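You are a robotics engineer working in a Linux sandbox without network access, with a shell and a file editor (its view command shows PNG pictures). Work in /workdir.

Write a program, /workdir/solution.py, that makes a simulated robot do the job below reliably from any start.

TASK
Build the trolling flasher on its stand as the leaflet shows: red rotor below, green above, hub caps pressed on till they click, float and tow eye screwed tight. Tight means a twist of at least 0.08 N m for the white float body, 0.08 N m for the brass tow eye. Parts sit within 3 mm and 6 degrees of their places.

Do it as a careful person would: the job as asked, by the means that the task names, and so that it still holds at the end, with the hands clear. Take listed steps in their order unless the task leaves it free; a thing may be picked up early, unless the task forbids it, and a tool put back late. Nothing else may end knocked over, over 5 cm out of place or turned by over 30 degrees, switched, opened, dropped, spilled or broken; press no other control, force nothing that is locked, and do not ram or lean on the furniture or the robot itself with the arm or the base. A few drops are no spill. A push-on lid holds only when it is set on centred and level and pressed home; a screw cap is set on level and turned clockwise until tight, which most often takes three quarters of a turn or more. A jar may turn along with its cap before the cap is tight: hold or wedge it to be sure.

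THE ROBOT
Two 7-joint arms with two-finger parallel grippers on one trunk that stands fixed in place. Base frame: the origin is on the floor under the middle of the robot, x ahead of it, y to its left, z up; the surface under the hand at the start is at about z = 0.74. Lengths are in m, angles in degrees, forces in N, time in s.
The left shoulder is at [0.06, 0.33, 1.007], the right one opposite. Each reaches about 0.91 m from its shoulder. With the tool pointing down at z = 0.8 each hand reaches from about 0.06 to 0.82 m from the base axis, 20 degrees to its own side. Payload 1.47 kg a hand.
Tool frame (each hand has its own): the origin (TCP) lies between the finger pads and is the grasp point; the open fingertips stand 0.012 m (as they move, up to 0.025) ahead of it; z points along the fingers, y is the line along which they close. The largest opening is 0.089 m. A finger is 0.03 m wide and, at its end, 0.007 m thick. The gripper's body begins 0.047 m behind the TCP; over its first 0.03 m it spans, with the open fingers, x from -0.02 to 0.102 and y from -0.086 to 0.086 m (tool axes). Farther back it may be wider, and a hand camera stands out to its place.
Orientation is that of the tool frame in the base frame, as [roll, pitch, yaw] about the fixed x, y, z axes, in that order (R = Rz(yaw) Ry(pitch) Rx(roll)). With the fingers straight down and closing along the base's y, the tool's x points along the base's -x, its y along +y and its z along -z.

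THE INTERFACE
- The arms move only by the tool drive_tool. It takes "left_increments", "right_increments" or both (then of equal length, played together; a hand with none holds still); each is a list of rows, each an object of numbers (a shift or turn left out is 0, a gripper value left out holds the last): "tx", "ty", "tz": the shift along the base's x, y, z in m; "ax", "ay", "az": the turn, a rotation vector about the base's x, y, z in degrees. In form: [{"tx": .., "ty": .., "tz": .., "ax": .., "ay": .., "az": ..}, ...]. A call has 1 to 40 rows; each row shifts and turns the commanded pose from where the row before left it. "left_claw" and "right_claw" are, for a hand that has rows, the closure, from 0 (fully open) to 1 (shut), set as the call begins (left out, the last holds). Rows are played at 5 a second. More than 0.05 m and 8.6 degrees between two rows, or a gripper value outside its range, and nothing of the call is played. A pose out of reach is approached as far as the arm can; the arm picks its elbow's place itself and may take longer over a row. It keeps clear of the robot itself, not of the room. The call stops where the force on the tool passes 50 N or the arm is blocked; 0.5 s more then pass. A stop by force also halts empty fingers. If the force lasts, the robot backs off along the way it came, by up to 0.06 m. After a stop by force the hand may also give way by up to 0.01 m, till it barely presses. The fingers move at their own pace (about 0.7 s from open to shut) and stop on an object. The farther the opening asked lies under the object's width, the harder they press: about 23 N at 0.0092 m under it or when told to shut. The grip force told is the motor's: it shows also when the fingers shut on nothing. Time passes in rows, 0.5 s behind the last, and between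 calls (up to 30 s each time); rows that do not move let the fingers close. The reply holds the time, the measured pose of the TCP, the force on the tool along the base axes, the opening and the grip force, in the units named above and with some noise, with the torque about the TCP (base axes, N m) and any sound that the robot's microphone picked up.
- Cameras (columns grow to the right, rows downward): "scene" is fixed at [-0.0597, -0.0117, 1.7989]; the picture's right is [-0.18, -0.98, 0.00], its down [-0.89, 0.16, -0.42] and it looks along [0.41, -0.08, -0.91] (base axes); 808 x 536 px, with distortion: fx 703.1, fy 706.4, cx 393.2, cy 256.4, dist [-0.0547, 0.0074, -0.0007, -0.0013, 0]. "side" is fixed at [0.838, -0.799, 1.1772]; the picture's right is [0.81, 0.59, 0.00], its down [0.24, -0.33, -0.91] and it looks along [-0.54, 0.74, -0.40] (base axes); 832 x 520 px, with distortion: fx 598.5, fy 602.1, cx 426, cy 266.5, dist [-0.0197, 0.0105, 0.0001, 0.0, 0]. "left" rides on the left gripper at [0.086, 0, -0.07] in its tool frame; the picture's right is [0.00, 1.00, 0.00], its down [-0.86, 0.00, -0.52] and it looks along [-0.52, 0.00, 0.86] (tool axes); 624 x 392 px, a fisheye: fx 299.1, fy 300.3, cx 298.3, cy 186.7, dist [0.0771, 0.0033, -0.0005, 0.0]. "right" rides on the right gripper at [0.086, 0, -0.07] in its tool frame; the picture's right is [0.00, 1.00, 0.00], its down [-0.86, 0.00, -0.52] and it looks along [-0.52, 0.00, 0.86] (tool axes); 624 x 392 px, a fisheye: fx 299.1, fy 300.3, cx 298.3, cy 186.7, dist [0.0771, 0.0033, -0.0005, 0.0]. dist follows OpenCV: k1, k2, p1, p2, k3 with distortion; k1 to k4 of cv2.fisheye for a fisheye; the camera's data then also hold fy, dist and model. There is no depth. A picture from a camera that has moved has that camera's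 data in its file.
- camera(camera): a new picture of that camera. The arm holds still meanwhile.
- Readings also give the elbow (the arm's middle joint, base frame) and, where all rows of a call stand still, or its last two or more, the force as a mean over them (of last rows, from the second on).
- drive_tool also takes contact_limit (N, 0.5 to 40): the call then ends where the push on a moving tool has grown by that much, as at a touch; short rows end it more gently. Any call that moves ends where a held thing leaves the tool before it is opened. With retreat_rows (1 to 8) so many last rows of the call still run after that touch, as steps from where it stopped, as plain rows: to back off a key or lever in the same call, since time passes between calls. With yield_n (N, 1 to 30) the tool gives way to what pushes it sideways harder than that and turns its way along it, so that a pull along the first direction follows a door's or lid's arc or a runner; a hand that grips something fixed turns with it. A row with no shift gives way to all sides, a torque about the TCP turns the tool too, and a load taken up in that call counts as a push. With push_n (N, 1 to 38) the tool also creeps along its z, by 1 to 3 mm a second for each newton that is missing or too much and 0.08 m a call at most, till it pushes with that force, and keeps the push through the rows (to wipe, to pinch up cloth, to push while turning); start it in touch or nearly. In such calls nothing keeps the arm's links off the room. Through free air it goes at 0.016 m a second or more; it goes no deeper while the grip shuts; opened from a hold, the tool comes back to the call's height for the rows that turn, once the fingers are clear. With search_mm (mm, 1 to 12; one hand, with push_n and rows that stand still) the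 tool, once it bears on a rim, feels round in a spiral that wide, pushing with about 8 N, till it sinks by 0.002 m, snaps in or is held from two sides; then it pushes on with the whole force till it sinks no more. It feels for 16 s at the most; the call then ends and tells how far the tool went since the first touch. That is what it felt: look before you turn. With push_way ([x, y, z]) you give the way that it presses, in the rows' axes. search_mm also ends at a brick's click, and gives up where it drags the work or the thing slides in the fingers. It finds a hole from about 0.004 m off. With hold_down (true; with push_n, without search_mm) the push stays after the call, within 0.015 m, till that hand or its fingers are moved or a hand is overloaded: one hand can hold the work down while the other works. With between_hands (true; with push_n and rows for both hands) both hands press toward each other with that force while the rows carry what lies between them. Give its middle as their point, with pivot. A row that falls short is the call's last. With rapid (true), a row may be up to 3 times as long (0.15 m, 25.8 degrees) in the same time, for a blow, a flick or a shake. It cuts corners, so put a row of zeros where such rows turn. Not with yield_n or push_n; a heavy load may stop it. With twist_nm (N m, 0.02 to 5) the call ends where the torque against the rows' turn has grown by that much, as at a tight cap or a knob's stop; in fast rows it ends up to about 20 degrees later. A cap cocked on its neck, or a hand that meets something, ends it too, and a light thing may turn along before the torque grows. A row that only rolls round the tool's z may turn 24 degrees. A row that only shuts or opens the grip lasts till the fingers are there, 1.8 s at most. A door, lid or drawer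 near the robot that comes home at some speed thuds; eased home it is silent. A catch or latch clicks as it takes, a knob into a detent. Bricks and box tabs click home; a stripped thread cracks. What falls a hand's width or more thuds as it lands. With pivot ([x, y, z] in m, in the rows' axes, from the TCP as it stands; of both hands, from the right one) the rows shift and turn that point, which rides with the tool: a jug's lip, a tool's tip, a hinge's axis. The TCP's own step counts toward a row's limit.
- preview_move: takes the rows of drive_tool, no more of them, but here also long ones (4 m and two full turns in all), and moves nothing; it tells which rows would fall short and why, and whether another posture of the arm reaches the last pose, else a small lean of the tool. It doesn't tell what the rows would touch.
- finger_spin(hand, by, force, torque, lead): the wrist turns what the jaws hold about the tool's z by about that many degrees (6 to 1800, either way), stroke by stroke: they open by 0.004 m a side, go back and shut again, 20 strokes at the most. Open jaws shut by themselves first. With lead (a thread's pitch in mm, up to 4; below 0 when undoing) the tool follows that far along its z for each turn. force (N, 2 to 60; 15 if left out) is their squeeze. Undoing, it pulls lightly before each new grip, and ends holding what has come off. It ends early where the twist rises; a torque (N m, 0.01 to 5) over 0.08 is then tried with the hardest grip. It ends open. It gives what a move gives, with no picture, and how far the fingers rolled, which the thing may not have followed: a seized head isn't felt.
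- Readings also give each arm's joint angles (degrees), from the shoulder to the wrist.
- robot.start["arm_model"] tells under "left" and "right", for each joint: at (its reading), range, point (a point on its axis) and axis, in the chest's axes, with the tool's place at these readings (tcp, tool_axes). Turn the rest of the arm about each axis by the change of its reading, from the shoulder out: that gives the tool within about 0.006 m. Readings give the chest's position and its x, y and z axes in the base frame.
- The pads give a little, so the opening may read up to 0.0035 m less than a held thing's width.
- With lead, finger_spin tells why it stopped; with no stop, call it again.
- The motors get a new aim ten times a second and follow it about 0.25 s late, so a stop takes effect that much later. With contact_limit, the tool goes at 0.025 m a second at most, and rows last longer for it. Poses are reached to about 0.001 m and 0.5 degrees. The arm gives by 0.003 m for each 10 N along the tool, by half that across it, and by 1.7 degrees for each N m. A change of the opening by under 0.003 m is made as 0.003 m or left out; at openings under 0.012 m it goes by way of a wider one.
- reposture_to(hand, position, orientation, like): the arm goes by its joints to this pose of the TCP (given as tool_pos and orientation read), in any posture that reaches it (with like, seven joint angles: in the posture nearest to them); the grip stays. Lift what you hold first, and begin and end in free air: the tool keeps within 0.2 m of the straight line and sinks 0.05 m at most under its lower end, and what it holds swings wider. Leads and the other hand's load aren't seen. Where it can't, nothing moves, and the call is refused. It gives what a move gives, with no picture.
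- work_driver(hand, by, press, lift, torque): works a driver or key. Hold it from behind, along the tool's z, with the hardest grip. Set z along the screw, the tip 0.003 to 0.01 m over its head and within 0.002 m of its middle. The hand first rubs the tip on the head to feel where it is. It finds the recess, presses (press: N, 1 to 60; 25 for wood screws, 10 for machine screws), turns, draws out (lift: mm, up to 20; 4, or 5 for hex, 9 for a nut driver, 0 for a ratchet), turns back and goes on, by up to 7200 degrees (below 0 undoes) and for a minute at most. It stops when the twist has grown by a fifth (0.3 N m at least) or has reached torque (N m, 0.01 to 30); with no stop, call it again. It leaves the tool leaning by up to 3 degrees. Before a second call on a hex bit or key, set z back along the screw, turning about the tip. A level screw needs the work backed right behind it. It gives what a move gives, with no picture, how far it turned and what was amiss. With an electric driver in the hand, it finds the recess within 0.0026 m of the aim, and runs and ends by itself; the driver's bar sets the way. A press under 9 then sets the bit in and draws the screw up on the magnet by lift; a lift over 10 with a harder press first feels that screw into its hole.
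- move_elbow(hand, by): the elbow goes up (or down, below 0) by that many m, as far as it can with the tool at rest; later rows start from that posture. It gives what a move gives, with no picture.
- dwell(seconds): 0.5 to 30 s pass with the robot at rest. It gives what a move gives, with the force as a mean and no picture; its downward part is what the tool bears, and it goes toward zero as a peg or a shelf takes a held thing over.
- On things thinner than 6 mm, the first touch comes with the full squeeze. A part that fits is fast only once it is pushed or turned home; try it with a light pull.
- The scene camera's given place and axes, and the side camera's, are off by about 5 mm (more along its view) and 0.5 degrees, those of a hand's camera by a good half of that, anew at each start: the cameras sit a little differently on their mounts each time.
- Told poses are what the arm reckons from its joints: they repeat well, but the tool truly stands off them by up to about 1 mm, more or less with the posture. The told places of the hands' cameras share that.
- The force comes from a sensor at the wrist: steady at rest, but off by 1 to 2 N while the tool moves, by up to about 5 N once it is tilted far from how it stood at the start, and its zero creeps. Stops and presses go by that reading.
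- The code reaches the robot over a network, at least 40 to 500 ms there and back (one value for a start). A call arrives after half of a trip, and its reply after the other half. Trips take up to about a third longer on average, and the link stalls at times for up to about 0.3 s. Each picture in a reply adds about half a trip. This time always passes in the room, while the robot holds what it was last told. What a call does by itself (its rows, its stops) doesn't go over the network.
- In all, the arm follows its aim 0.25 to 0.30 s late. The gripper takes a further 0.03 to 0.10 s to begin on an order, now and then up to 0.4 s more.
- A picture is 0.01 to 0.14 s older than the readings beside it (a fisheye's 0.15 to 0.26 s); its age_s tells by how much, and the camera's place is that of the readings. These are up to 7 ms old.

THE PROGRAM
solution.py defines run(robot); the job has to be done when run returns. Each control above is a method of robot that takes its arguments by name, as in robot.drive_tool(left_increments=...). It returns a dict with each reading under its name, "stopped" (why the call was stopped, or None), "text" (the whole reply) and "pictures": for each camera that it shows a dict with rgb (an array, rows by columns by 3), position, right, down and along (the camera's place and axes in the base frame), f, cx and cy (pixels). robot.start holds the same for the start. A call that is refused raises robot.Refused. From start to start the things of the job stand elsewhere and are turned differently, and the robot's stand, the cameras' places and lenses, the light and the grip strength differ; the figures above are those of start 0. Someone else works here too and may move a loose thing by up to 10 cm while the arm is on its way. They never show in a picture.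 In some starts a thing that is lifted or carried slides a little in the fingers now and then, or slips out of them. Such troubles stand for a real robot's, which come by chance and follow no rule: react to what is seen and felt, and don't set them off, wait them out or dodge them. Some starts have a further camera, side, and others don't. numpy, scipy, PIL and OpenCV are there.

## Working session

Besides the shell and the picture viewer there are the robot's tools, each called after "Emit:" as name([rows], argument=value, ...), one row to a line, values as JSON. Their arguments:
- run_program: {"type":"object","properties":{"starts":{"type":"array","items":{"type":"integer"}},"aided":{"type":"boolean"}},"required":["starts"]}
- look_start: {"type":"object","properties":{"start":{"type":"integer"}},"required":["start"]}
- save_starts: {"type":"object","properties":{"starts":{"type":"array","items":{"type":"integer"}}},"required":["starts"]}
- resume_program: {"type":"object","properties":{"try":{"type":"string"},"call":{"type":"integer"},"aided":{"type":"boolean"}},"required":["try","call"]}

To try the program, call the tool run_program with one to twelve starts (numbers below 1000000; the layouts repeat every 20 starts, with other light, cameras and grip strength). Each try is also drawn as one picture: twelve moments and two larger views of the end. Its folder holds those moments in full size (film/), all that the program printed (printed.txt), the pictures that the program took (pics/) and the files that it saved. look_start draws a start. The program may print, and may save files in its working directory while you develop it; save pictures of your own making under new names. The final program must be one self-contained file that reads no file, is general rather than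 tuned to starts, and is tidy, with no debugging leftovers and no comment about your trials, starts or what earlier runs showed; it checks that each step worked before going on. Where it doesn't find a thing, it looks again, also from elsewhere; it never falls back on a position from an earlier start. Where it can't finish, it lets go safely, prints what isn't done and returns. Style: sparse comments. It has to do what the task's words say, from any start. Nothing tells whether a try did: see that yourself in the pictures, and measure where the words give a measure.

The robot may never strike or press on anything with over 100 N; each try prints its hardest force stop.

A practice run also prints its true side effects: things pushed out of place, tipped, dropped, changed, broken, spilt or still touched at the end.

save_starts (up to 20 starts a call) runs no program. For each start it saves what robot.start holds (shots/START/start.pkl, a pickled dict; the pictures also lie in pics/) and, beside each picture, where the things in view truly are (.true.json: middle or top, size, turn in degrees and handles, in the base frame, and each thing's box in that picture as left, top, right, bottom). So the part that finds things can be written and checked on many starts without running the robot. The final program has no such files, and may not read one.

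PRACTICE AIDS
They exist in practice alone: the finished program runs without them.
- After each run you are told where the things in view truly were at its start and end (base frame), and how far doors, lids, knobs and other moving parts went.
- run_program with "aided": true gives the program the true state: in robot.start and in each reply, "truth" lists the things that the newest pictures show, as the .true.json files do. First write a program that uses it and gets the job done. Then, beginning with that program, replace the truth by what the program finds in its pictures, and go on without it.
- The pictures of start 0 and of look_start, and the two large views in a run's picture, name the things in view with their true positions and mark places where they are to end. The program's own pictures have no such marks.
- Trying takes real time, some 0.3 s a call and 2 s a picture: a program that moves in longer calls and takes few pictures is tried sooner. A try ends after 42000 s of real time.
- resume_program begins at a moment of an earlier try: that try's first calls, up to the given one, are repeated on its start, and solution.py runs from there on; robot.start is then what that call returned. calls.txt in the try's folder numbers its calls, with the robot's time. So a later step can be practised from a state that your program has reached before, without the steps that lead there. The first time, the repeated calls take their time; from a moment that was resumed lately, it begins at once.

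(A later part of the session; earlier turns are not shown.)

```bash
cd /workdir && cat dev/mock.py | head -220; cat dev/aims.py | head -80; cat dev/mk.sh; cat dev/devtools.py 2>/dev/null | head -80
```

```text
import sys; sys.path.insert(0,'/workdir/dev')
from util import *
import sol, copy, os
RGB={RED:(150,35,30),GREEN:(35,110,55),PINK:(190,70,105),GOLD:(160,125,35),ORANGE:(200,110,50),PALE:(185,178,168),GREY:(48,46,44),WOOD:(170,135,92),MAT:(80,94,79)}
def thread(a): return 0.02+0.09*np.clip((a-1400)/3,0,1)+0.15*max(0,a-1422)
class Refused(Exception): pass
class Mock:
    Refused=Refused
    def __init__(s,n,seed=0):
        s.start=pickle.load(open(f'/workdir/shots/{n}/start.pkl','rb')); s.room,s.things=load_state(f'/workdir/tmp/world{n}.pkl')
        keep=[]
        for k in KINDS.values(): keep+=sorted([t for t in s.things if t.kind is k],key=lambda t:-t.merit)[:sum(a==k.name for a,_ in STEPS)]
        s.things=keep
        s.chain={h:x.chain for h,x in Rig(s).hands.items()}; s.rng=np.random.default_rng(seed)
        s.q={h:np.array(s.start[h+'_joint angles']) for h in HANDS}; s.T={h:toolpose(s.start,h) for h in HANDS}
        s.o={h:88.9 for h in HANDS}; s.held={h:None for h in HANDS}; s.t=0; s.n=0; s.pics=0; s.rays={}; s.turns={}; s.F={h:np.zeros(3) for h in HANDS}; s.M={h:np.zeros(3) for h in HANDS}; s.aim=float(os.environ.get('AIM',0)); s.err={}; s.on={}; s.slip=float(os.environ.get('SLIP',0)); s.slide=float(os.environ.get('SLIDE',0)); s.mover=float(os.environ.get('MOVE',0))
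    def reply(s,stopped=None,**k):
        s.n+=1; sol._state['n']=s.n; sol._state['time']=s.t
        r={'stopped':stopped,'text':'','time':s.t}
        for h in HANDS:
            r.update({h+'_tool_pos':s.T[h][:3,3].copy(),h+'_orientation':Rotation.from_matrix(s.T[h][:3,:3]).as_euler('xyz',degrees=True),h+'_joint angles':s.q[h].copy(),
                      h+'_opening':s.o[h]*MM,h+'_wrist_force':s.F[h]+s.rng.normal(size=3)*0.2,h+'_moment':s.M[h]+s.rng.normal(size=3)*0.012,h+'_grasp_force':0})
        return {**r,**k}
    def put(s,h,T):
        old,s.T[h]=s.T[h],T; s.F[h]=np.zeros(3); s.M[h]=np.zeros(3)
        if not s.held[h]: return
        t,G=s.held[h]
        if id(t) not in s.turns: t.T=T@G; return
        a=-turn_of(T@inv(old))[2]; tq=thread(s.turns[id(t)]+a)
        if s.o[h]<7 and t.kind.sort=='float' and tq>0.035: a,tq=0,0.035
        s.turns[id(t)]+=a; t.T=turned(t.T,turn(Z*-a),t.T[:3,3]); t.T[2,3]=TABLE+dict(STEPS)[t.kind.name]*MM+3.6*MM*max(0,1-s.turns[id(t)]/1400)
        d=(T@G)[:3,3]-t.T[:3,3]; s.F[h]=Z*np.clip(-d[2]*3000,-1.6,20); s.M[h]=Z*tq*(s.turns[id(t)]>1400 or a>0)
        if norm(d)>0.008: print('  DRAG',s.n,h,d.round(3))
        if tq>0.5: print('  STRIP',s.n,tq)
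    def audit(s,h,what):
        held=[x[0] for x in s.held.values() if x]; o=OTHER[h]
        sp=Space(s.room,bodies_of(t for t in s.things if t not in held))
        st=Stance(s.chain[h],s.T[h],s.q[h],s.o[h]); so=Stance(s.chain[o],s.T[o],s.q[o],s.o[o])
        c=min(sp.of_bodies(st.bodies,0.005),apart(st.bodies,so.bodies,0.005),Space(s.room,[],[so]).of_arms(st,0.005)+0.01)
        if c<-0.8*MM and sp.of_bodies(st.bodies,0.005)<0: print('   ',[(t.kind.name,k,round(apart([b],[(t.shape,t.T)],0.005)/MM,1)) for t in s.things for k,b in enumerate(st.bodies) if t not in held and apart([b],[(t.shape,t.T)],0.005)<0],'room',[round(s.room.distance(apply(T,b.cloud)).min()/MM,1) for b,T in st.bodies],'o',s.o[h],s.T[h][:3,3].round(4))
        if c<-0.8*MM: print('  HIT',s.n,h,what,round(c/MM,1),'things/hands/arms',np.round([sp.of_bodies(st.bodies,0.005)/MM,apart(st.bodies,so.bodies,0.005)/MM,Space(s.room,[],[so]).of_arms(st,0.005)/MM+10],1))
    def meets(s,h,q): return (cdist(s.chain[h].balls(q),s.chain[h].other_foot).min(1)-BALL_RADII).min()<float(os.environ.get('FOOT',0.11))
    def floor(s,h):
        t=s.held[h][0]
        if t.kind.sort=='bead' and t.T[2,2]<-0.9: t.T=twins(t.kind,t.T)[-1]; s.held[h]=(t,inv(s.T[h])@t.T)
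        low=apply(t.T,t.shape.vertices)[:,2].min()
        if norm((t.T[:3,3]-s.room.stand[:3,3])[:2])<0.025 and t.T[2,2]>0.98:
            hs=[z for n,z in STEPS if n==t.kind.name and not (t.kind.sort=='bead' and any(x is not t and x.kind is t.kind and abs(x.T[2,3]+0.006*x.T[2,2]-0.006-TABLE-z*MM)<0.003 and norm((x.T-s.room.stand)[:2,3])<0.01 for x in s.things))]
            off=(t.T-s.room.stand)[:2,3]; off=(off if t.kind.sort!='vane' else min(((t.T-S@pose(None,[HOLE_RADIUS,0,0]))[:2,3] for x in s.things if x.kind.sort=='hub' for S in twins(x.kind,x.T)),key=norm))+s.err.setdefault(id(t),s.rng.normal(size=2)*s.aim*MM); z=t.T[2,3]-TABLE
            top={'keel':32,'vane':min(hs)+10}.get(t.kind.sort,103 if min(hs)<100 else 207.7)*MM
            if z<top-0.0015: s.err[id(t)]=s.err[id(t)]*0; s.on[id(t)]=True
            elif z>top+0.003: s.on[id(t)]=False
            if norm(off)>1.4*MM and not s.on.get(id(t)): return z-top
            return z-(min(hs)+3.6*(t.kind.sort in('float','eye')))*MM
        return s.room.support(apply(t.T,t.shape.vertices)).min()
    def drive_tool(s,**k):
        h=next(h for h in HANDS if h+'_increments' in k); rows=k[h+'_increments']; assert 1<=len(rows)<=40; stopped=None; m0=s.M[h][2]; late=0
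        if h+'_claw' in k:
            o=88.9*(1-k[h+'_claw']); s.t+=0.6
            if s.held[h] and o>s.o[h]+1:
                if not s.held[OTHER[h]] and id(s.held[h][0]) not in s.turns:
                    t=s.held[h][0]; f=s.floor(h); t.T=shifted(t.T,-Z*f)
                s.held[h]=None; s.put(h,s.T[h])
            if o<s.o[h] and not s.held[h]:
                for t in s.things:
                    p=apply(inv(s.T[h])@t.T,t.shape.cloud)/MM; tip=finger_tip(o); p=p[(abs(p[:,0])<14.7)&(p[:,2]<tip-1.2)&(p[:,2]>tip-40)&(abs(p[:,1])<s.o[h]/2)]
                    if len(p)>2 and np.ptp(p[:,1])>o:
                        o=np.ptp(p[:,1])+0.1
                        if not s.held[OTHER[h]] and id(t) not in s.turns: t.T=shifted(t.T,-s.T[h][:3,1]*(p[:,1].max()+p[:,1].min())/2*MM)
                        s.held[h]=(t,inv(s.T[h])@t.T); break
            if not(s.held[h] and o<s.o[h]-20 and False): s.o[h]=o
        for r in rows:
            d=np.array([r.get(a,0) for a in('tx','ty','tz','ax','ay','az')],float); assert norm(d[:3])<=0.05 and (norm(d[3:])<=8.6*(1+2*bool(k.get('rapid'))) or norm(d[3:])<=24 and abs(unit(d[3:])@s.T[h][:3,2])>0.999),d
            T=pose(turn(d[3:])@s.T[h][:3,:3],s.T[h][:3,3]+d[:3]); q,c=s.chain[h].descend(s.q[h][None],T[None]); s.t+=0.2
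            if gap(s.chain[h].forward(q)[0][0],T)[0]>0.006: print('  REACH',s.n,h); break
            if s.meets(h,q[0]): print('  SHORT',s.n,h); break
            s.q[h]=q[0]; s.put(h,T); s.audit(h,'rows')
            if s.held[h] and 'contact_limit' in k and d[2]<0 and s.floor(h)<0:
                t=s.held[h][0]; s.put(h,shifted(T,-Z*s.floor(h))); stopped="touch row's line"
                if t.kind.sort in SCREWED and norm((t.T-s.room.stand)[:2,3])<0.004 and t.T[2,3]-TABLE<dict(STEPS)[t.kind.name]*MM+0.004: s.turns[id(t)]=0
                break
            if 'twist_nm' in k and s.M[h][2]-m0>k['twist_nm']:
                late+=1
                if late>2: stopped="twist row's line"; break
            if norm(d[:3])>0.005 and s.trouble(h): stopped='the held thing left the tool'; break
        s.t+=0.6; return s.reply(stopped,**({'heard':'snap'} if stopped and k.get('contact_limit',0)>25 else {}))
    def scatter(s,t,xy):
        ups=[*t.kind.ups,*({'vane':[unit([-0.2,0.28,0.94]),unit([-0.1,0.95,0.28])],'float':[unit([0.99,0,-0.14])]}.get(t.kind.sort,[]))]; up=ups[s.rng.integers(len(ups))]
        sp=Space(s.room,bodies_of(x for x in s.things if x is not t))
        for r in np.arange(0,0.3,0.002):
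            p=np.r_[xy+s.rng.normal(size=2)*r,TABLE]
            for z in (0,0.012):
                R=turn(Z*s.rng.uniform(0,360))@swing(up,Z); T=pose(R,p+Z*(z-((t.shape.vertices-t.shape.middle)@up).min())-R@t.shape.middle); P=apply(T,t.shape.cloud)
                if sp.of_points(P).min()>-0.2*MM and s.room.allows(P).all() and s.room.support(apply(T,t.shape.middle)[None]*[1,1,0]+[0,0,TABLE+z+0.001])[0]<0.002 and p[0]>0.25:
                    t.T=T; t.lie='free'; print('  scatter',s.n,t.kind.name,t.core.round(3),round(angle(T[:3,2],Z))); return
    def trouble(s,h):
        if s.rng.random()<s.mover:
            free=[t for t in s.things if norm((t.T-s.room.stand)[:2,3])>0.03 and all(not x or x[0] is not t for x in s.held.values())]
            if free:
                t=min(free,key=lambda t:norm(t.core-s.T[h][:3,3])); s.scatter(t,t.core[:2]+s.rng.normal(size=2)*0.04)
        if not s.held[h] or s.held[OTHER[h]]: return False
        t,G=s.held[h]
        if s.floor(h)<0.015 or norm((t.T-s.room.stand)[:2,3])<0.006: return False
        if s.rng.random()<s.slide:
            G=shifted(turned(G,turn(Y*s.rng.normal()*10),Z*0.018),np.array([s.rng.normal()*2,0,abs(s.rng.normal())*2])*MM); s.held[h]=(t,G); s.put(h,s.T[h]); print('  slide',s.n,t.kind.name)
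        if s.rng.random()<s.slip:
            s.held[h]=None; s.o[h]=0; s.scatter(t,t.core[:2]); return True
    def reposture_to(s,hand,position,orientation,like):
        a,b=s.q[hand],np.array(like)
        if s.meets(hand,b) or abs(a-b).max()>70 and s.rng.random()<float(os.environ.get('REFUSE',0)): raise s.Refused('no')
        s.t+=1.1+abs(a-b).max()/55
        for f in np.linspace(0,1,12)[1:-1]:
            s.q[hand]=a+f*(b-a); s.put(hand,s.chain[hand].forward(s.q[hand][None])[0][0]); s.audit(hand,'swing')
        s.q[hand]=b; s.put(hand,pose(Rotation.from_euler('xyz',orientation,degrees=True).as_matrix(),np.array(position)+s.rng.normal(size=3)*0.0003)); return s.reply('the held thing left the tool' if s.trouble(hand) else None)
    def finger_spin(s,hand,**k):
        if s.held[hand]:
            s.put(hand,shifted(s.T[hand],-Z*(s.floor(hand)+0.004))); s.held[hand]=None; s.o[hand]+=8
        s.t+=10; return s.reply('tight')
    def dwell(s,seconds): s.t+=seconds; return s.reply()
    def camera(s,camera):
        p=dict(s.start['pictures'][camera]); s.pics+=1; s.t+=0.25
        if camera in HANDS:
            C=s.T[camera]@MOUNT; p.update(position=C[:3,3],right=C[:3,0],down=C[:3,1],along=C[:3,2])
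        v=View(p); W,H=v.size
        if camera not in s.rays: s.rays[camera]=(v.rays(np.dstack(np.meshgrid(np.arange(W),np.arange(H))))@v.T[:3,:3]).astype(np.float32)
        rays=s.rays[camera]@v.T[:3,:3].T.astype(np.float32); depth=np.where(rays[...,2]<-0.01,(TABLE-v.eye[2])/np.minimum(rays[...,2],-0.01),9); im=np.zeros((H,W,3),np.float32)+RGB[MAT]
        P=v.eye+rays*depth[...,None]; im[(s.room.heights[Ground.cells(P)]>TABLE)|(depth>2)]=(170,160,150)
        for shape,T in s.room.fixtures+bodies_of(s.things)+[b for h in HANDS for b in gripper(s.T[h],s.o[h])[:2 if h==camera else 3]]:
            eye=apply(inv(T),v.eye); ends=np.r_[shape.starts,len(shape.planes)]
            for k,(V,c) in enumerate(shape.solids):
                V=apply(T,V)
                if ((V-v.eye)@v.T[:3,2]).min()<0.02: continue
                uv=v.project(np.vstack([V,(V+np.roll(V,1,0))/2,(V+np.roll(V,2,0))/2])); lo=np.maximum(uv.min(0)-6,0).astype(int); hi=np.minimum(uv.max(0)+7,v.size).astype(int)
                if (hi<=lo).any(): continue
                box_=np.s_[lo[1]:hi[1],lo[0]:hi[0]]; r=rays[box_]@T[:3,:3].astype(np.float32); pl=shape.planes[ends[k]:ends[k+1]].astype(np.float32)
                sl=r@pl[:,:3].T; t=-(pl[:,:3]@eye.astype(np.float32)+pl[:,3])/np.where(sl==0,1e-9,sl); e=np.where(sl<0,t,0); i=e.argmax(-1); e=e.max(-1); hit=(e<np.where(sl<0,9,t).min(-1))&(e<depth[box_])&(e>0)
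                n=pl[i[hit],:3]; col=np.array(RGB[c])*(0.75+0.3*(n@T[:3,:3].T)@unit([0.4,0.25,0.9]))[:,None]
                pt=eye+r[hit]*e[hit][:,None]
                for loop,side in shape.rims:
                    L=loop*MM; ins=(abs((pt-L[0])@side)<1e-4)&(np.cross(np.roll(L,1,0)-L,pt[:,None]-L)@side*np.sign(np.cross(L[-1]-L[0],L.mean(0)-L[0])@side)>0).all(1); col[ins]*=0.4
                im[box_][hit]=col; depth[box_][hit]=e[hit]
        p['rgb']=(cv2.GaussianBlur(im,(0,0),0.6)+s.rng.normal(size=im.shape)*1.5).clip(0,255).astype(np.uint8); s.n+=1
        return {'pictures':{camera:p},'stopped':None}
if __name__=='__main__':
    import os,shutil
    for n in map(int,sys.argv[1:]):
        d=f'/workdir/tmp/mock{n}'; shutil.rmtree(d,ignore_errors=True); os.makedirs(d); os.chdir(d); sol._state['file']='notes.txt'
        if not os.environ.get('SHOW'): sol.show=lambda *a,**k:None
        m=Mock(n,int(os.environ.get('SEED',0))); job=Job(m); t0=time.process_time()
        if not os.environ.get('SURVEY'):
            def survey():
                job.room=job.tower.room=job.room or copy.deepcopy(m.room,{id(x):x for x in(TRAY,KEEL_TRAY)}); job.surveys+=1; job.surveyed=True
                job.loose=[Thing(t.kind,t.T.copy(),t.lie,t.merit) for t in m.things if norm((t.T-m.room.stand)[:2,3])>0.025]
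            job.survey=survey
            for h in job.hands: T=perch(0.42,0.38*h.side,0.97); h.reposture(T,h.chain.posture(T),1)
        print('start',n,end=' ')
        job.build(); print('  sim',round(m.t),'calls',m.n,'pics',m.pics,'twists',[round(float(thread(a)),2) for a in m.turns.values()],'cpu',round(time.process_time()-t0))
        sys.stdout.flush(); os.system('grep -h SETBACK notes.txt | head -12')
import sys,re; sys.path[:0]=['/workdir/dev','/workdir']
from util import *
import sol
OLD=[16,48,60,72,72,72,72,84,94,138,150,162,162,162,162,174,184,196]
NAMES={'keel':'keel','bead':'bead','red hub':'red rotor','green hub':'green rotor','red vane':'red leaf','green vane':'green leaf','red cap':'red hub cap','green cap':'green hub cap'}
MID={'keel':(0,0,43.5),'bead':(0,0,6),'hub':(0,0,12),'cap':(0,0,5.2),'vane':(37.25,0,1.8)}
class Fake:
    Refused=Exception
def job_at(R,n):
    """A Job in the state of the last checkpoint before call n, with that call's readings."""
    rb=Fake(); rb.start=R.L[0][2]; job=Job(rb); st=R.state(n)
    job.room=job.tower.room=st['room']; job.loose,job.tower.parts=st['loose'],st['parts']; job.__dict__.update(st.get('extra',{}))
    if isinstance(job.offered,bool): job.offered=None
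    if R.dir.split('/')[-1]<'013':
        for k,p in enumerate(job.tower.parts): p.T=shifted(p.T,Z*(STEPS[k][1]-OLD[k])*MM)
    for h in job.hands: h.__dict__.update(st['hands'][h.name]); h.read(R.reading(n))
    for h in job.hands: h.sent=h.told
    return job
def mockjob(w,n):
    rb=Fake(); rb.start=pickle.load(open(f'/workdir/shots/{w}/start.pkl','rb')); job=Job(rb); st=load_state(f'/workdir/tmp/mock{w}/state_{n:04d}.pkl')
    job.room=job.tower.room=st['room']; job.loose,job.tower.parts=st['loose'],st['parts']; job.__dict__.update(st['extra'])
    for h in job.hands: h.__dict__.update(st['hands'][h.name])
    return job
def feed(R,job,ns):
    """Makes the hands' next looks return the pictures of these calls."""
    q={}
    for n in ns: q[R.L[n][1]['camera']]=n
    def camera(camera): return {'pictures':{camera:withrgb(R.L[q[camera]][2]['pictures'][camera])}}
    job.rig.robot.camera=camera
    for h in job.hands: h.read(R.reading(ns[0])); h.sent=h.told
def episodes(name):
    """Lists of the calls at which the aims of one set_on ended."""
    out=[]; prev=''
    for l in open(f'/workdir/runs/{name}/notes.txt'):
        m=re.match(r'\[(\d+) .*?\] (\S+)',l)
        if not m: continue
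        if m[2].startswith('====='): out.append([])
        if m[2]=='grip' and prev=='sight': out[-1].append(int(m[1]))
        if m[2] not in('slid?','spun?'): prev=m[2]
    return [e for e in out if e]
def truth_at(R,n): return next(x[2]['truth'] for x in R.L[n::-1] if isinstance(x[2],dict) and 'truth' in x[2])
def error(R,n,job,hand,D):
    tr=truth_at(R,n); k=hand.held
    def near(name,P):
        c=[np.array(t['centre']) for t in tr if NAMES.get(name,'?') in t['name']]
        c=min(c,key=lambda c:norm(c-P)) if c else None
        return c if c is not None and norm(c-P)<0.012 else None
    if k.sort not in MID: return None
    P=apply(hand.T@hand.grip,np.array(MID[k.sort])*MM); t=near(k.name,P)
    if t is None: return None
    refs=[job.tower.last('hub')] if k.sort=='vane' else [p for p in job.tower.head() if p.kind.sort in('keel','bead','hub','cap')] or job.tower.parts[-1:]
    es=[]
    for p in refs:
        if p.kind.sort in MID:
            Q=apply(D@p.T,np.array(MID[p.kind.sort])*MM); u=near(p.kind.name,Q)
            if u is not None: es.append(Q-u)
    if not es:
        u=[np.array(x['centre']) for x in tr if 'stand' in x['name']][0]; z=job.tower.top(); Q=apply(D,np.r_[job.room.stand[:2,3],z]); es=[Q-np.r_[u[:2],z]]
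    return (P-t)/MM,np.mean(es,0)/MM
if __name__=='__main__':
    res=[]
    for name in sys.argv[2:]:
        R=Run(name)
        for ep in episodes(name):
            job=job_at(R,ep[0]); hand=next(h for h in job.hands if h.held); D=None
            for i,n in enumerate(ep[:1]):
                feed(R,job,[n-1,n]); g=hand.grip
                try: D,views=job.aim(hand)
                except Setback as e: print(name,n,hand.held.name,e); break
                res.append(dict(run=name,n=n,i=i,kind=hand.held.name,step=len(job.tower.parts),err=error(R,n,job,hand,D),D=D,grip=hand.grip,before=g,tool=hand.T,trim=views[1].trim,
                    dz=(apply(D,np.r_[job.room.stand[:2,3],job.tower.top()])[2]-job.tower.top())/MM))
    pickle.dump(res,open(f'/workdir/tmp/aims_{sys.argv[1]}.pkl','wb'))
#!/bin/bash
cd /workdir; dev/build.sh; cat dev/sol.py "$@" dev/logwrap.py > solution.py; python -m pyflakes solution.py 2>/dev/null | head; python -c "import solution"


# ---- development only
import pickle as _pickle, time as _time, traceback as _tb, os as _os
_state = {'n': 0, 'time': 0, 'file': None, 'shown': 0}
_NAMED = {**{'kind ' + n: k for n, k in KINDS.items()}, **{'shape ' + n: k.shape for n, k in KINDS.items()},
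          'STAND': STAND, 'TRAY': TRAY, 'KEEL_TRAY': KEEL_TRAY}


class _P(_pickle.Pickler):
    def persistent_id(self, o):
        if isinstance(o, (Kind, Shape)):
            return next((n for n, x in _NAMED.items() if x is o), None)


class _U(_pickle.Unpickler):
    def persistent_load(self, n):
        return _NAMED[n]

    def find_class(self, module, name):
        return globals()[name] if name in ('Thing', 'Room') else super().find_class(module, name)


def _plain(o):
    if isinstance(o, (Thing, Room)): return ('@' + type(o).__name__, _plain(o.__dict__))
    if isinstance(o, dict): return {k: _plain(v) for k, v in o.items()}
    if isinstance(o, (list, tuple)): return type(o)(_plain(v) for v in o)
    return o


def _rich(o):
    if isinstance(o, tuple) and len(o) == 2 and isinstance(o[0], str) and o[0].startswith('@'):
        x = object.__new__(globals()[o[0][1:]]); x.__dict__.update(_rich(o[1])); return x
    if isinstance(o, dict): return {k: _rich(v) for k, v in o.items()}
    if isinstance(o, (list, tuple)): return type(o)(_rich(v) for v in o)
    return o


def save_state(f, o):
    with open(f, 'wb') as h: _P(h).dump(_plain(o))


def load_state(f):
    with open(f, 'rb') as h: return _rich(_U(h).load())


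def note(*what):
    with np.printoptions(precision=2, suppress=True, linewidth=200):
        text = f"[{_state['n']} t{_state['time']:.0f} c{_time.process_time():.0f}] " + ' '.join(str(round(float(w), 2) if isinstance(w, (float, np.floating)) else w) for w in what)
    text = text.replace('np.float64', '')
    text = __import__('re').sub(r'(\.\d\d)\d+', r'\1', text)
    text = ' '.join(text.split(' ')) if '\n' in text else ' '.join(text.split())
    if _state['file']:
        with open(_state['file'], 'a') as f: print(text, file=f)
    elif _os.environ.get('NOTES'): print(text)


def _crop(c, T, half, n, items, gamma=0.75):
    a = unit(T - c.eye); up = Z if abs(a[2]) < 0.97 else -c.T[:3, 1]; r = unit(np.cross(a, up)); d = np.cross(a, r)
    g = np.linspace(-half, half, n); A, B = np.meshgrid(g, g)
    uv = c.project(T + A.reshape(-1, 1) * r + B.reshape(-1, 1) * d).reshape(n, n, 2).astype(np.float32)
    im = (255 * (cv2.remap(c.rgb, uv[..., 0], uv[..., 1], cv2.INTER_CUBIC) / 255.) ** gamma).astype(np.uint8)
    for k, (shape, S) in enumerate(items):
        o = Outline(c, shape, S); P = apply(S, o.points) - c.eye; P = P * (norm(T - c.eye) / (P @ a))[:, None] + c.eye - T
        for p in P:
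            x, y = (p @ r + half) / (2 * half) * (n - 1), (p @ d + half) / (2 * half) * (n - 1)
            cv2.circle(im, (int(x * 16), int(y * 16)), 10, [(0, 255, 255), (255, 255, 0), (255, 255, 255)][k % 3], -1, cv2.LINE_AA, 4)
    return im


def show(name, views, items, centre, half=0.04, n=300):
    if not _state['file']: return
    im = np.hstack([_crop(v, centre, half, n, items) for v in views])
    cv2.putText(im, f"{_state['n']} {name}", (2, 12), 0, 0.45, (255, 255, 255))
    _state['shown'] += 1
    cv2.imwrite(f"show_{_state['n']:04d}_{_state['shown']:03d}_{name.replace(' ', '_')}.jpg", im[..., ::-1], [cv2.IMWRITE_JPEG_QUALITY, 92])


def checkpoint(job):
    note('======== step', len(job.tower.parts), job.tower.complete or job.tower.wanted.name, [h.name for h in job.hands if h.held])
```

```bash
cd /workdir && ls runs/021_start133 | grep -E "show_0(18|22|26)" ; python - <<'E'
import cv2,glob,numpy as np
fs=sorted(glob.glob('/workdir/runs/021_start133/show_0185*')+glob.glob('/workdir/runs/021_start133/show_0225*')+glob.glob('/workdir/runs/021_start133/show_0268*'))
ims=[cv2.imread(f) for f in fs]
cv2.imwrite('/workdir/tmp/m.jpg',np.vstack(ims))
E
sed -n 80,140p dev/devtools.py; cat dev/logwrap.py; sed -n 1,75p src/f_find.py
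```

```text
show_0185_026_examine_red_vane.jpg
show_0187_027_last_look.jpg
show_0225_028_examine_red_vane.jpg
show_0268_030_examine_red_vane.jpg
    note('======== step', len(job.tower.parts), job.tower.complete or job.tower.wanted.name, [h.name for h in job.hands if h.held])
    if _state['file']:
        save_state(f"state_{_state['n']:04d}.pkl", dict(room=job.room, loose=job.loose, parts=job.tower.parts, surveys=job.surveys, extra={k: getattr(job, k) for k in ('surveyed', 'setbacks', 'misses', 'fastened', 'offered', 'undone', 'unseen', 'slack', 'since')},
                   hands={h.name: {k: getattr(h, k) for k in ('mount', 'cast', 'bias', 'held', 'grip', 'width', 'sets', 'told', 'q', 'opening', 'sent', 'tried')} for h in job.hands}))


def resumed(make, robot):
    if not robot.start.get('time', 1) or not _os.path.exists('/workdir/tmp/resume.txt'):
        return make(robot)
    import glob
    name, n = open('/workdir/tmp/resume.txt').read().split()
    now, robot.start = robot.start, _pickle.load(open(f'/workdir/shots/{int(name.split("start")[1].split("_")[0]) % 20}/start.pkl', 'rb'))
    with open(f'/workdir/runs/{name}/log.pkl', 'rb') as f:
        first = _pickle.load(f)[2]
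    if 'arm_model' in first: robot.start = first
    job, state = make(robot), load_state(f'/workdir/runs/{name}/state_{int(n):04d}.pkl')
    job.room = job.tower.room = state['room']
    job.loose, job.tower.parts, job.surveys = state['loose'], state['parts'], state['surveys']
    job.__dict__.update(state.get('extra', {'surveyed': True}))
    for h in job.hands: h.__dict__.update({'sent': state['hands'][h.name]['told'], **state['hands'][h.name]})
    job.rig.call('dwell', seconds=0.5)
    return job


# ---- development only


_CAP = 2800


class _Logged:
    def __init__(self, robot):
        self.robot, self.Refused, self.start = robot, robot.Refused, robot.start
        self.file = open('log.pkl', 'wb')
        self.n = 0
        self.keep('start', {}, robot.start)

    def keep(self, name, args, reply):
        if isinstance(reply, dict):
            reply = dict(reply)
            if 'pictures' in reply:
                reply['pictures'] = {k: {a: b for a, b in v.items() if a != 'rgb'} for k, v in reply['pictures'].items()}
        _pickle.dump((name, args, reply, _time.process_time()), self.file)
        self.file.flush()

    def __getattr__(self, name):
        def call(**args):
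            try:
                reply = getattr(self.robot, name)(**args)
            except self.robot.Refused as e:
                self.keep(name, args, str(e))
                self.n += 1
                raise
            self.keep(name, args, reply)
            self.n += 1
            if isinstance(reply, dict) and 'time' in reply:
                _state['time'] = reply['time']
            _state['n'] = self.n
            if _state['time'] > _CAP:
                raise TimeoutError('development time cap')
            return reply
        return call


_run = run


def run(robot):
    _state['file'] = 'notes.txt'
    try:
        _run(_Logged(robot))
    except Exception:
        note(_tb.format_exc())
        print(_tb.format_exc()[-700:])
    import resource
    print('cpu', round(_time.process_time()), 'calls', _state['n'], 'MB', resource.getrusage(0).ru_maxrss // 1024)
# ----------------------------------------------------------- finding parts

TABLE = 0.74


def orientations(axes, spins, period=360, along=Z):
    """Rotations that point `along` all round the sphere, each with several turns about it."""
    k = np.arange(axes)
    tilt, azimuth = np.arccos(1 - 2 * k / (axes - 1)), k * 2.39996
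    spin = Rotation.from_rotvec(np.outer(np.arange(spins) * period / spins, Z), degrees=True).as_matrix()
    R = Rotation.from_euler('yz', np.c_[tilt, azimuth]).as_matrix()[:, None] @ spin
    return R.reshape(-1, 3, 3) @ (np.eye(3) if along is Z else swing(along, Z))


SIGHTS = orientations(120, 1)[:, :, 2]


class Kind:
    """A sort of part.

    `core` (mm) is the middle of its thickest piece, which has the colour `colour` and looks `girth` mm thick.
    It repeats itself every `spin` degrees about its z (0: round) and lies at rest with one of `ups` upward.
    """

    def __init__(self, name, shape, colour, core, girth, turns, spin, ups):
        self.name, self.shape, self.colour = name, shape, colour
        self.sort = name.split()[-1]
        self.core, self.girth, self.turns, self.spin, self.ups = np.array(core) * MM, girth, turns, spin, ups
        probes = []
        for c in set(shape.colours):
            skin = shape.skin[shape.skin[:, 6] == c]
            skin = skin[np.lexsort(np.round(skin[:, [0, 3, 4, 5]].T / [[0.001], [0.7], [0.7], [0.7]]))]
            probes.append(skin[np.unique(np.linspace(0, len(skin) - 1, 56).astype(int))])
            probes[-1][:, 7] *= skin[:, 7].sum() / probes[-1][:, 7].sum() / MM ** 2 * (0.5 if c == PALE else 1)
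        probes = np.vstack(probes)
        self.probes, self.probe_colours = probes[:, :3] - self.core, probes[:, 6].astype(int)
        self.probe_areas = np.array([np.maximum(probes[:, 3:6] @ sight, 0) * probes[:, 7]
                                     * ~shape.hides(sight, probes[:, :3]) for sight in SIGHTS])
        height = {'vane': 11, 'hub': 11.5, 'cap': 1.5}.get(self.sort)
        self.flip = height and pose(turn(X * 180), Z * height * MM)


class Thing:
    def __init__(self, kind, T, lie='free', merit=0.0):
        self.kind, self.shape, self.T, self.lie, self.merit = kind, kind.shape, T, lie, merit

    @property
    def core(self):
        return apply(self.T, self.kind.core)


VANE_TURNS, DISC_TURNS = orientations(260, 12, along=X), orientations(60, 1)
KINDS = {kind.name: kind for kind in [
    Kind('keel', KEEL, GOLD, (0, 0, 16), (4, 20), orientations(150, 8, 180), 180, (Z, X, Y)),
    Kind('bead', BEAD, PINK, (0, 0, 6), (3, 10), DISC_TURNS, 0, (Z, X)),
    Kind('float', FLOAT, PALE, (0, 0, 25), (8, 20), orientations(500, 1), 0, (Z,)),
    Kind('eye', EYE, GOLD, (0, 0, 17), (2.4, 16), orientations(80, 6, 180), 180, (Z, unit([0, 0.97, -0.22]))),
    *[kind for name, colour in (('red', RED), ('green', GREEN)) for kind in (
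        Kind(name + ' hub', hub_shape(colour), colour, (0, 0, 7), (7, 34), DISC_TURNS, 90, (Z, -Z)),
        Kind(name + ' cap', cap_shape(colour), colour, (0, 0, 2), (7, 28), DISC_TURNS, 0, (Z, -Z)),
        Kind(name + ' vane', vane_shape(colour), colour, (1.5, 0, 4), (3, 13), VANE_TURNS, 360, ()))]]}


def judge(shape, T, views, offsets=None):
    """How well the pictures bear a pose out.

    Gives a merit, the shares of its colours and of its edges that are there, and the edges' part of the merit.
    """
    sums = np.full(4, 1e-6)
    for k, view in enumerate(views):
        S = T if offsets is None else shifted(T, offsets[k])
        uv, colours, area = view.cover(shape, S)
        weight = area * np.where(colours == PALE, 0.5, 1) * np.where(view.free(colours, (uv[:, 1], uv[:, 0])), 1, 0.5)
        sums[:2] += view.agreement(uv, colours) @ weight, weight.sum()
        line = Outline(view, shape, S)
```

View /workdir/tmp/m.jpg

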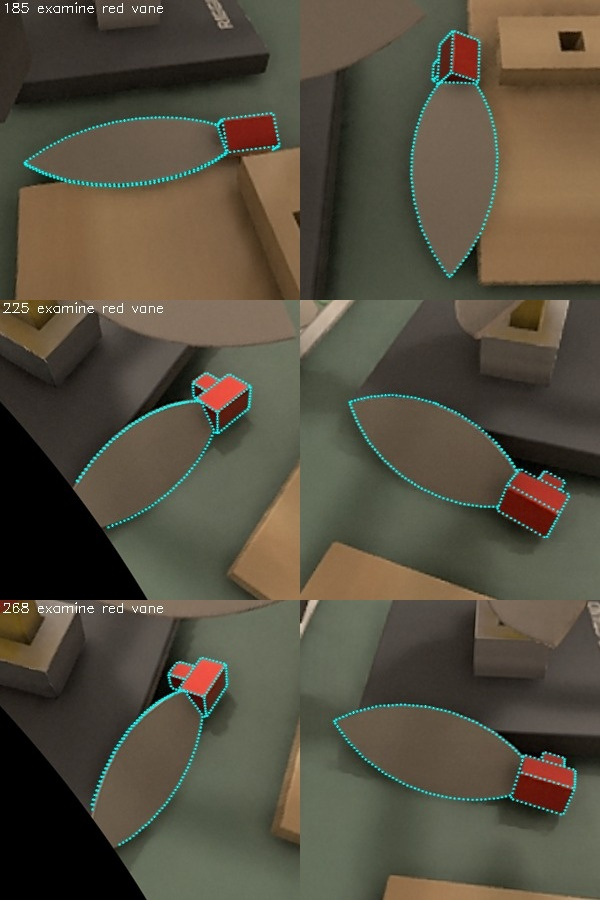

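```bash
cd /workdir && cat src/h_arm.py | sed -n 1,111p; cat dev/sub.py; cat dev/util.py | head -60
```

```text
# -------------------------------------------------------------------- arms

HOME = np.array([0, 0, 0, 110, 0, 70, 0.0])
DOWN = np.diag([-1.0, 1.0, -1.0])


def lean_and_yaw(R):
    """Splits tool orientations into a lean from straight down (rotation vector) and a yaw."""
    z = R[..., 2]
    axis = np.cross(-Z, z)
    lean = unit(axis + 1e-9 * X) * np.degrees(np.arctan2(np.linalg.norm(axis, axis=-1), -z[..., 2]))[..., None]
    upright = Rotation.from_rotvec(-lean, degrees=True).as_matrix() @ R @ DOWN
    return lean, np.degrees(np.arctan2(upright[..., 1, 0], upright[..., 0, 0]))


def locks(qa, qb):
    """Whether the wrist comes straight between two postures. Rows wind the arm up there."""
    return np.minimum(np.abs(qa[..., 5]), np.abs(qb[..., 5])) * np.sign(qa[..., 5] * qb[..., 5]) < 8


class Chain:
    """Kinematics of one arm, for many postures at once."""

    def __init__(self, model, chest):
        self.at, self.range = np.array(model['at']), np.array(model['range'])
        self.axes = unit(np.array(model['axis'])) @ chest[:3, :3].T
        self.points = apply(chest, np.array(model['point']))
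        self.tool = chest @ pose(Rotation.from_matrix(np.array(model['tool_axes']).T).as_matrix(), model['tcp'])
        self.skew = np.array([np.cross(np.eye(3), a) for a in self.axes])
        self.shoulder = self.points[0]
        self.other_foot = self.shoulder * [1, -1, 1] + np.outer((-0.2, -0.1, 0, 0.1), Z)
        T, _, axes = self.forward(HOME[None])
        self.home_azimuth = heading(T[0, :3, 3] - self.shoulder)
        self.home_yaw = lean_and_yaw(T[0, :3, :3])[1]
        self.sense = np.sign(axes[0, [0, 6], 2])

    def forward(self, q):
        a = np.radians(q - self.at)[..., None, None]
        turns = np.eye(3) + np.sin(a) * self.skew + (1 - np.cos(a)) * (self.skew @ self.skew)
        R, p = np.broadcast_to(np.eye(3), (len(q), 3, 3)), np.zeros((len(q), 3))
        points, axes = np.empty((len(q), 7, 3)), np.empty((len(q), 7, 3))
        for i in range(7):
            points[:, i], axes[:, i] = R @ self.points[i] + p, R @ self.axes[i]
            R = R @ turns[:, i]
            p = points[:, i] - R @ self.points[i]
        T = np.zeros((len(q), 4, 4))
        T[:, :3, :3], T[:, :3, 3], T[:, 3, 3] = R @ self.tool[:3, :3], R @ self.tool[:3, 3] + p, 1
        return T, points, axes

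    def azimuth(self, T):
        wrist = T[..., :3, 3] - 0.22 * T[..., :3, 2] - self.shoulder
        return np.degrees(np.arctan2(wrist[..., 1], wrist[..., 0]))

    def roll(self, T):
        """Yaw of the tool from the middle of the wrist's range."""
        return wrap(lean_and_yaw(T[..., :3, :3])[1] - self.home_yaw - self.azimuth(T) + self.home_azimuth)

    def descend(self, q, goals):
        pull = np.array([0, 0, 2e-5, 0, 3e-6, 0, 0])
        for _ in range(18):
            T, points, axes = self.forward(q)
            miss = np.c_[goals[:, :3, 3] - T[:, :3, 3],
                         0.2 * Rotation.from_matrix(goals[:, :3, :3] @ T[:, :3, :3].transpose(0, 2, 1)).as_rotvec()]
            J = np.concatenate([np.cross(axes, T[:, None, :3, 3] - points), 0.2 * axes], 2)
            H = J @ J.transpose(0, 2, 1) + np.diag(pull + 1e-4)
            step = np.linalg.solve(H, J @ miss[..., None] - (10 * pull * np.radians(q))[..., None])[..., 0]
            q = q + np.degrees(step) * np.minimum(1, 0.5 / (np.abs(step).max(1, keepdims=True) + 1e-9))
            q = np.c_[np.clip(q, *self.range.T)[:, :6], wrap(q[:, 6])]
        room = np.minimum(q - self.range[:, 0], self.range[:, 1] - q)
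        cost = 2 * (np.maximum(0, 1 - room / [45, 45, 45, 25, 45, 45, 45]) ** 2).sum(1) + (q[:, 4] / 110) ** 2
        cost += 3 * np.maximum(0, 1 - np.abs(q[:, 5]) / 25) + np.maximum(0, 1 - q[:, 3] / 60) ** 2 * 8
        cost += (np.maximum(0, -np.sign(self.shoulder[1]) * (q[:, 0] + q[:, 2]) - 55) / 20) ** 2
        bad = (np.linalg.norm(miss, axis=1) > 0.005) | (room.min(1) < 9) | (q[:, 3] < 30) | (np.abs(q[:, 2]) > 35)
        return q, np.where(bad, np.inf, cost)

    def solve(self, goals):
        """Elbow-up postures for the tool poses, and a cost for each (infinite where out of reach)."""
        seed = np.tile(HOME, (len(goals), 1))
        seed[:, 0] = self.sense[0] * wrap(self.azimuth(goals) - self.home_azimuth)
        seed[:, 6] = self.sense[1] * self.roll(goals)
        q, cost = self.descend(seed, goals)
        twisted = np.flatnonzero(np.abs(q[:, 4]) > 90)
        if len(twisted):
            seed = q[twisted] * [1, 1, 1, 1, 1, -1, 1] - np.sign(q[twisted, 4:5]) * [0, 0, 0, 0, 180, 0, 180]
            other, other_cost = self.descend(seed, goals[twisted])
            better = other_cost < cost[twisted]
            q[twisted[better]], cost[twisted[better]] = other[better], other_cost[better]
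        return q, cost

    def posture(self, T):
        q, cost = self.solve(T[None])
        return q[0] if np.isfinite(cost[0]) else None

    def goes_on(self, q, T):
        """Whether rows take the arm from this posture to a pose nearby."""
        there = self.posture(T)
        return there is not None and np.abs(there - q).max() < 45

    def balls(self, q):
        """Middles of the balls (of BALL_RADII) that stand for the arm and its gripper."""
        (T,), (p,), (axes,) = self.forward(q[None])
        forearm = axes[4] * np.sign(axes[4] @ (p[4] - p[3]))
        return np.vstack([(p[1] + p[2]) / 2, p[2], p[3], p[4] - np.outer([0.32, 0.24, 0.16, 0.08, 0], forearm),
                          apply(T, [[0, 0, -0.25], [0, 0, -0.17], [0, 0, -0.08], [0, 0, -0.01], [0.086, 0, -0.075]])])


BALL_RADII = np.array([70, 80, 85, 70, 65, 65, 70, 70, 55, 50, 90, 50, 30]) * MM
ARM_BALLS = np.arange(len(BALL_RADII)) < 8
FOOT_RADII = np.array([75, 95, 120, 125]) * MM


def sub(f,a,b,n=1):
    f='/workdir/src/'+[x for x in __import__('os').listdir('/workdir/src') if x.startswith(f+'_')][0] if len(f)==1 else f
    s=open(f).read(); assert s.count(a)>=1,(f,a); open(f,'w').write(s.replace(a,b) if n==0 else s.replace(a,b,n))
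def between(f,a,b,new):
    import os
    f='/workdir/src/'+[x for x in os.listdir('/workdir/src') if x.startswith(f+'_')][0] if len(f)==1 else f
    s=open(f).read(); i=s.index(a); j=s.index(b,i) if b else len(s); open(f,'w').write(s[:i]+new+s[j:])
import sys,glob,json,pickle,time; sys.path.insert(0,'/workdir/dev')
from sol import *
np.set_printoptions(precision=3,suppress=True,linewidth=170)
def loadpic(f):
    d=json.load(open(f[:-3]+'json')); d['rgb']=cv2.imread(f)[...,::-1].copy(); return d
def load(f):
    c=View(loadpic(f)); c.name=f.split('/')[-1][:-4]; c.T0=c.T.copy(); return c
def crop(c,T,half=0.04,n=300,items=(),gamma=0.75,up=None,label=None):
    T=np.asarray(T,float); a=unit(T-c.eye); up=Z if abs(a[2])<0.97 else -c.T[:3,1]; r=unit(np.cross(a,up)); d=np.cross(a,r)
    g=np.linspace(-half,half,n); A,B=np.meshgrid(g,g)
    uv=c.project(T+A.reshape(-1,1)*r+B.reshape(-1,1)*d).reshape(n,n,2).astype(np.float32)
    im=cv2.remap(c.rgb,uv[...,0],uv[...,1],cv2.INTER_CUBIC); im=(255*(im/255.)**gamma).astype(np.uint8)
    for shape,S in items:
        o=Outline(c,shape,S); P=apply(S,o.points)-c.eye; P=P*(norm(T-c.eye)/(P@a))[:,None]+c.eye-T
        for p,ou in zip(P,o.outer):
            x,y=(p@r+half)/(2*half)*(n-1),(p@d+half)/(2*half)*(n-1)
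            cv2.circle(im,(int(x*16),int(y*16)),12,(0,255,255) if ou else (255,0,255),-1,cv2.LINE_AA,4)
    cv2.putText(im,label or getattr(c,'name',''),(2,12),0,0.4,(255,255,0))
    return im
def ortho(c,O,u,v,xr,yr,ppm=8,gamma=0.75):
    """picture on the plane O + x u + y v (mm ranges), with a 5 mm grid of dots"""
    xs=np.arange(xr[0],xr[1],1/ppm); ys=np.arange(yr[1],yr[0],-1/ppm); A,B=np.meshgrid(xs,ys)
    uv=c.project(O+MM*(A[...,None]*u+B[...,None]*v)).astype(np.float32)
    im=cv2.remap(c.rgb,uv[...,0],uv[...,1],cv2.INTER_CUBIC); im=(255*(im/255.)**gamma).astype(np.uint8)
    for x in range(int(np.ceil(xr[0]/5))*5,xr[1],5):
        for y in range(int(np.ceil(yr[0]/5))*5,yr[1],5):
            cv2.circle(im,(int((x-xr[0])*ppm),int((yr[1]-y)*ppm)),2 if x==0 or y==0 else 1,(0,255,255) if x%10==0 and y%10==0 else (0,0,255),-1)
    return im
def save(f,rows):
    w=max(sum(i.shape[1] for i in r) for r in rows); out=[]
    for r in rows:
        h=max(i.shape[0] for i in r)
        x=np.hstack([np.pad(i,((0,h-i.shape[0]),(0,0),(0,0))) for i in r]); out.append(np.pad(x,((0,0),(0,w-x.shape[1]),(0,0))))
    cv2.imwrite(f,np.vstack(out)[...,::-1])
def readlog(run):
    out=[]
    with open(run+'/log.pkl','rb') as f:
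        while True:
            try: out.append(pickle.load(f))
            except EOFError: break
    F=sorted(glob.glob(run+'/pics/*.png'),key=lambda f:int(f.split('/')[-1].split('_')[0])); P={}
    for f in F:
        n,c=f.split('/')[-1][:-4].split('_',1); P.setdefault(c,[]).append(f)
    for name,args,reply,t in out:
        if isinstance(reply,dict):
            for c,d in reply.get('pictures',{}).items():
                if P.get(c): d['file']=P[c].pop(0)
    return out
def withrgb(d):
    d=dict(d); d['rgb']=cv2.imread(d['file'])[...,::-1].copy(); return d
def toolpose(r,h): return pose(Rotation.from_euler('xyz',r[h+'_orientation'],degrees=True).as_matrix(),r[h+'_tool_pos'])
def surveyrun(s): return glob.glob(f'/workdir/runs/00[56]_start{s}')[0]
def surveydata(s):
    L=readlog(surveyrun(s)); out={h:[] for h in HANDS}; truth={}
    for name,args,r,t in L:
        if 'left_tool_pos' in r: last=r
        for h in HANDS:
            if h in r.get('pictures',{}): out[h].append((withrgb(r['pictures'][h]),toolpose(last,h),last[h+'_opening']))
        for th in r.get('truth',[]): truth[th['name'],tuple(th['centre'])]=th
    return out,list(truth.values())
```

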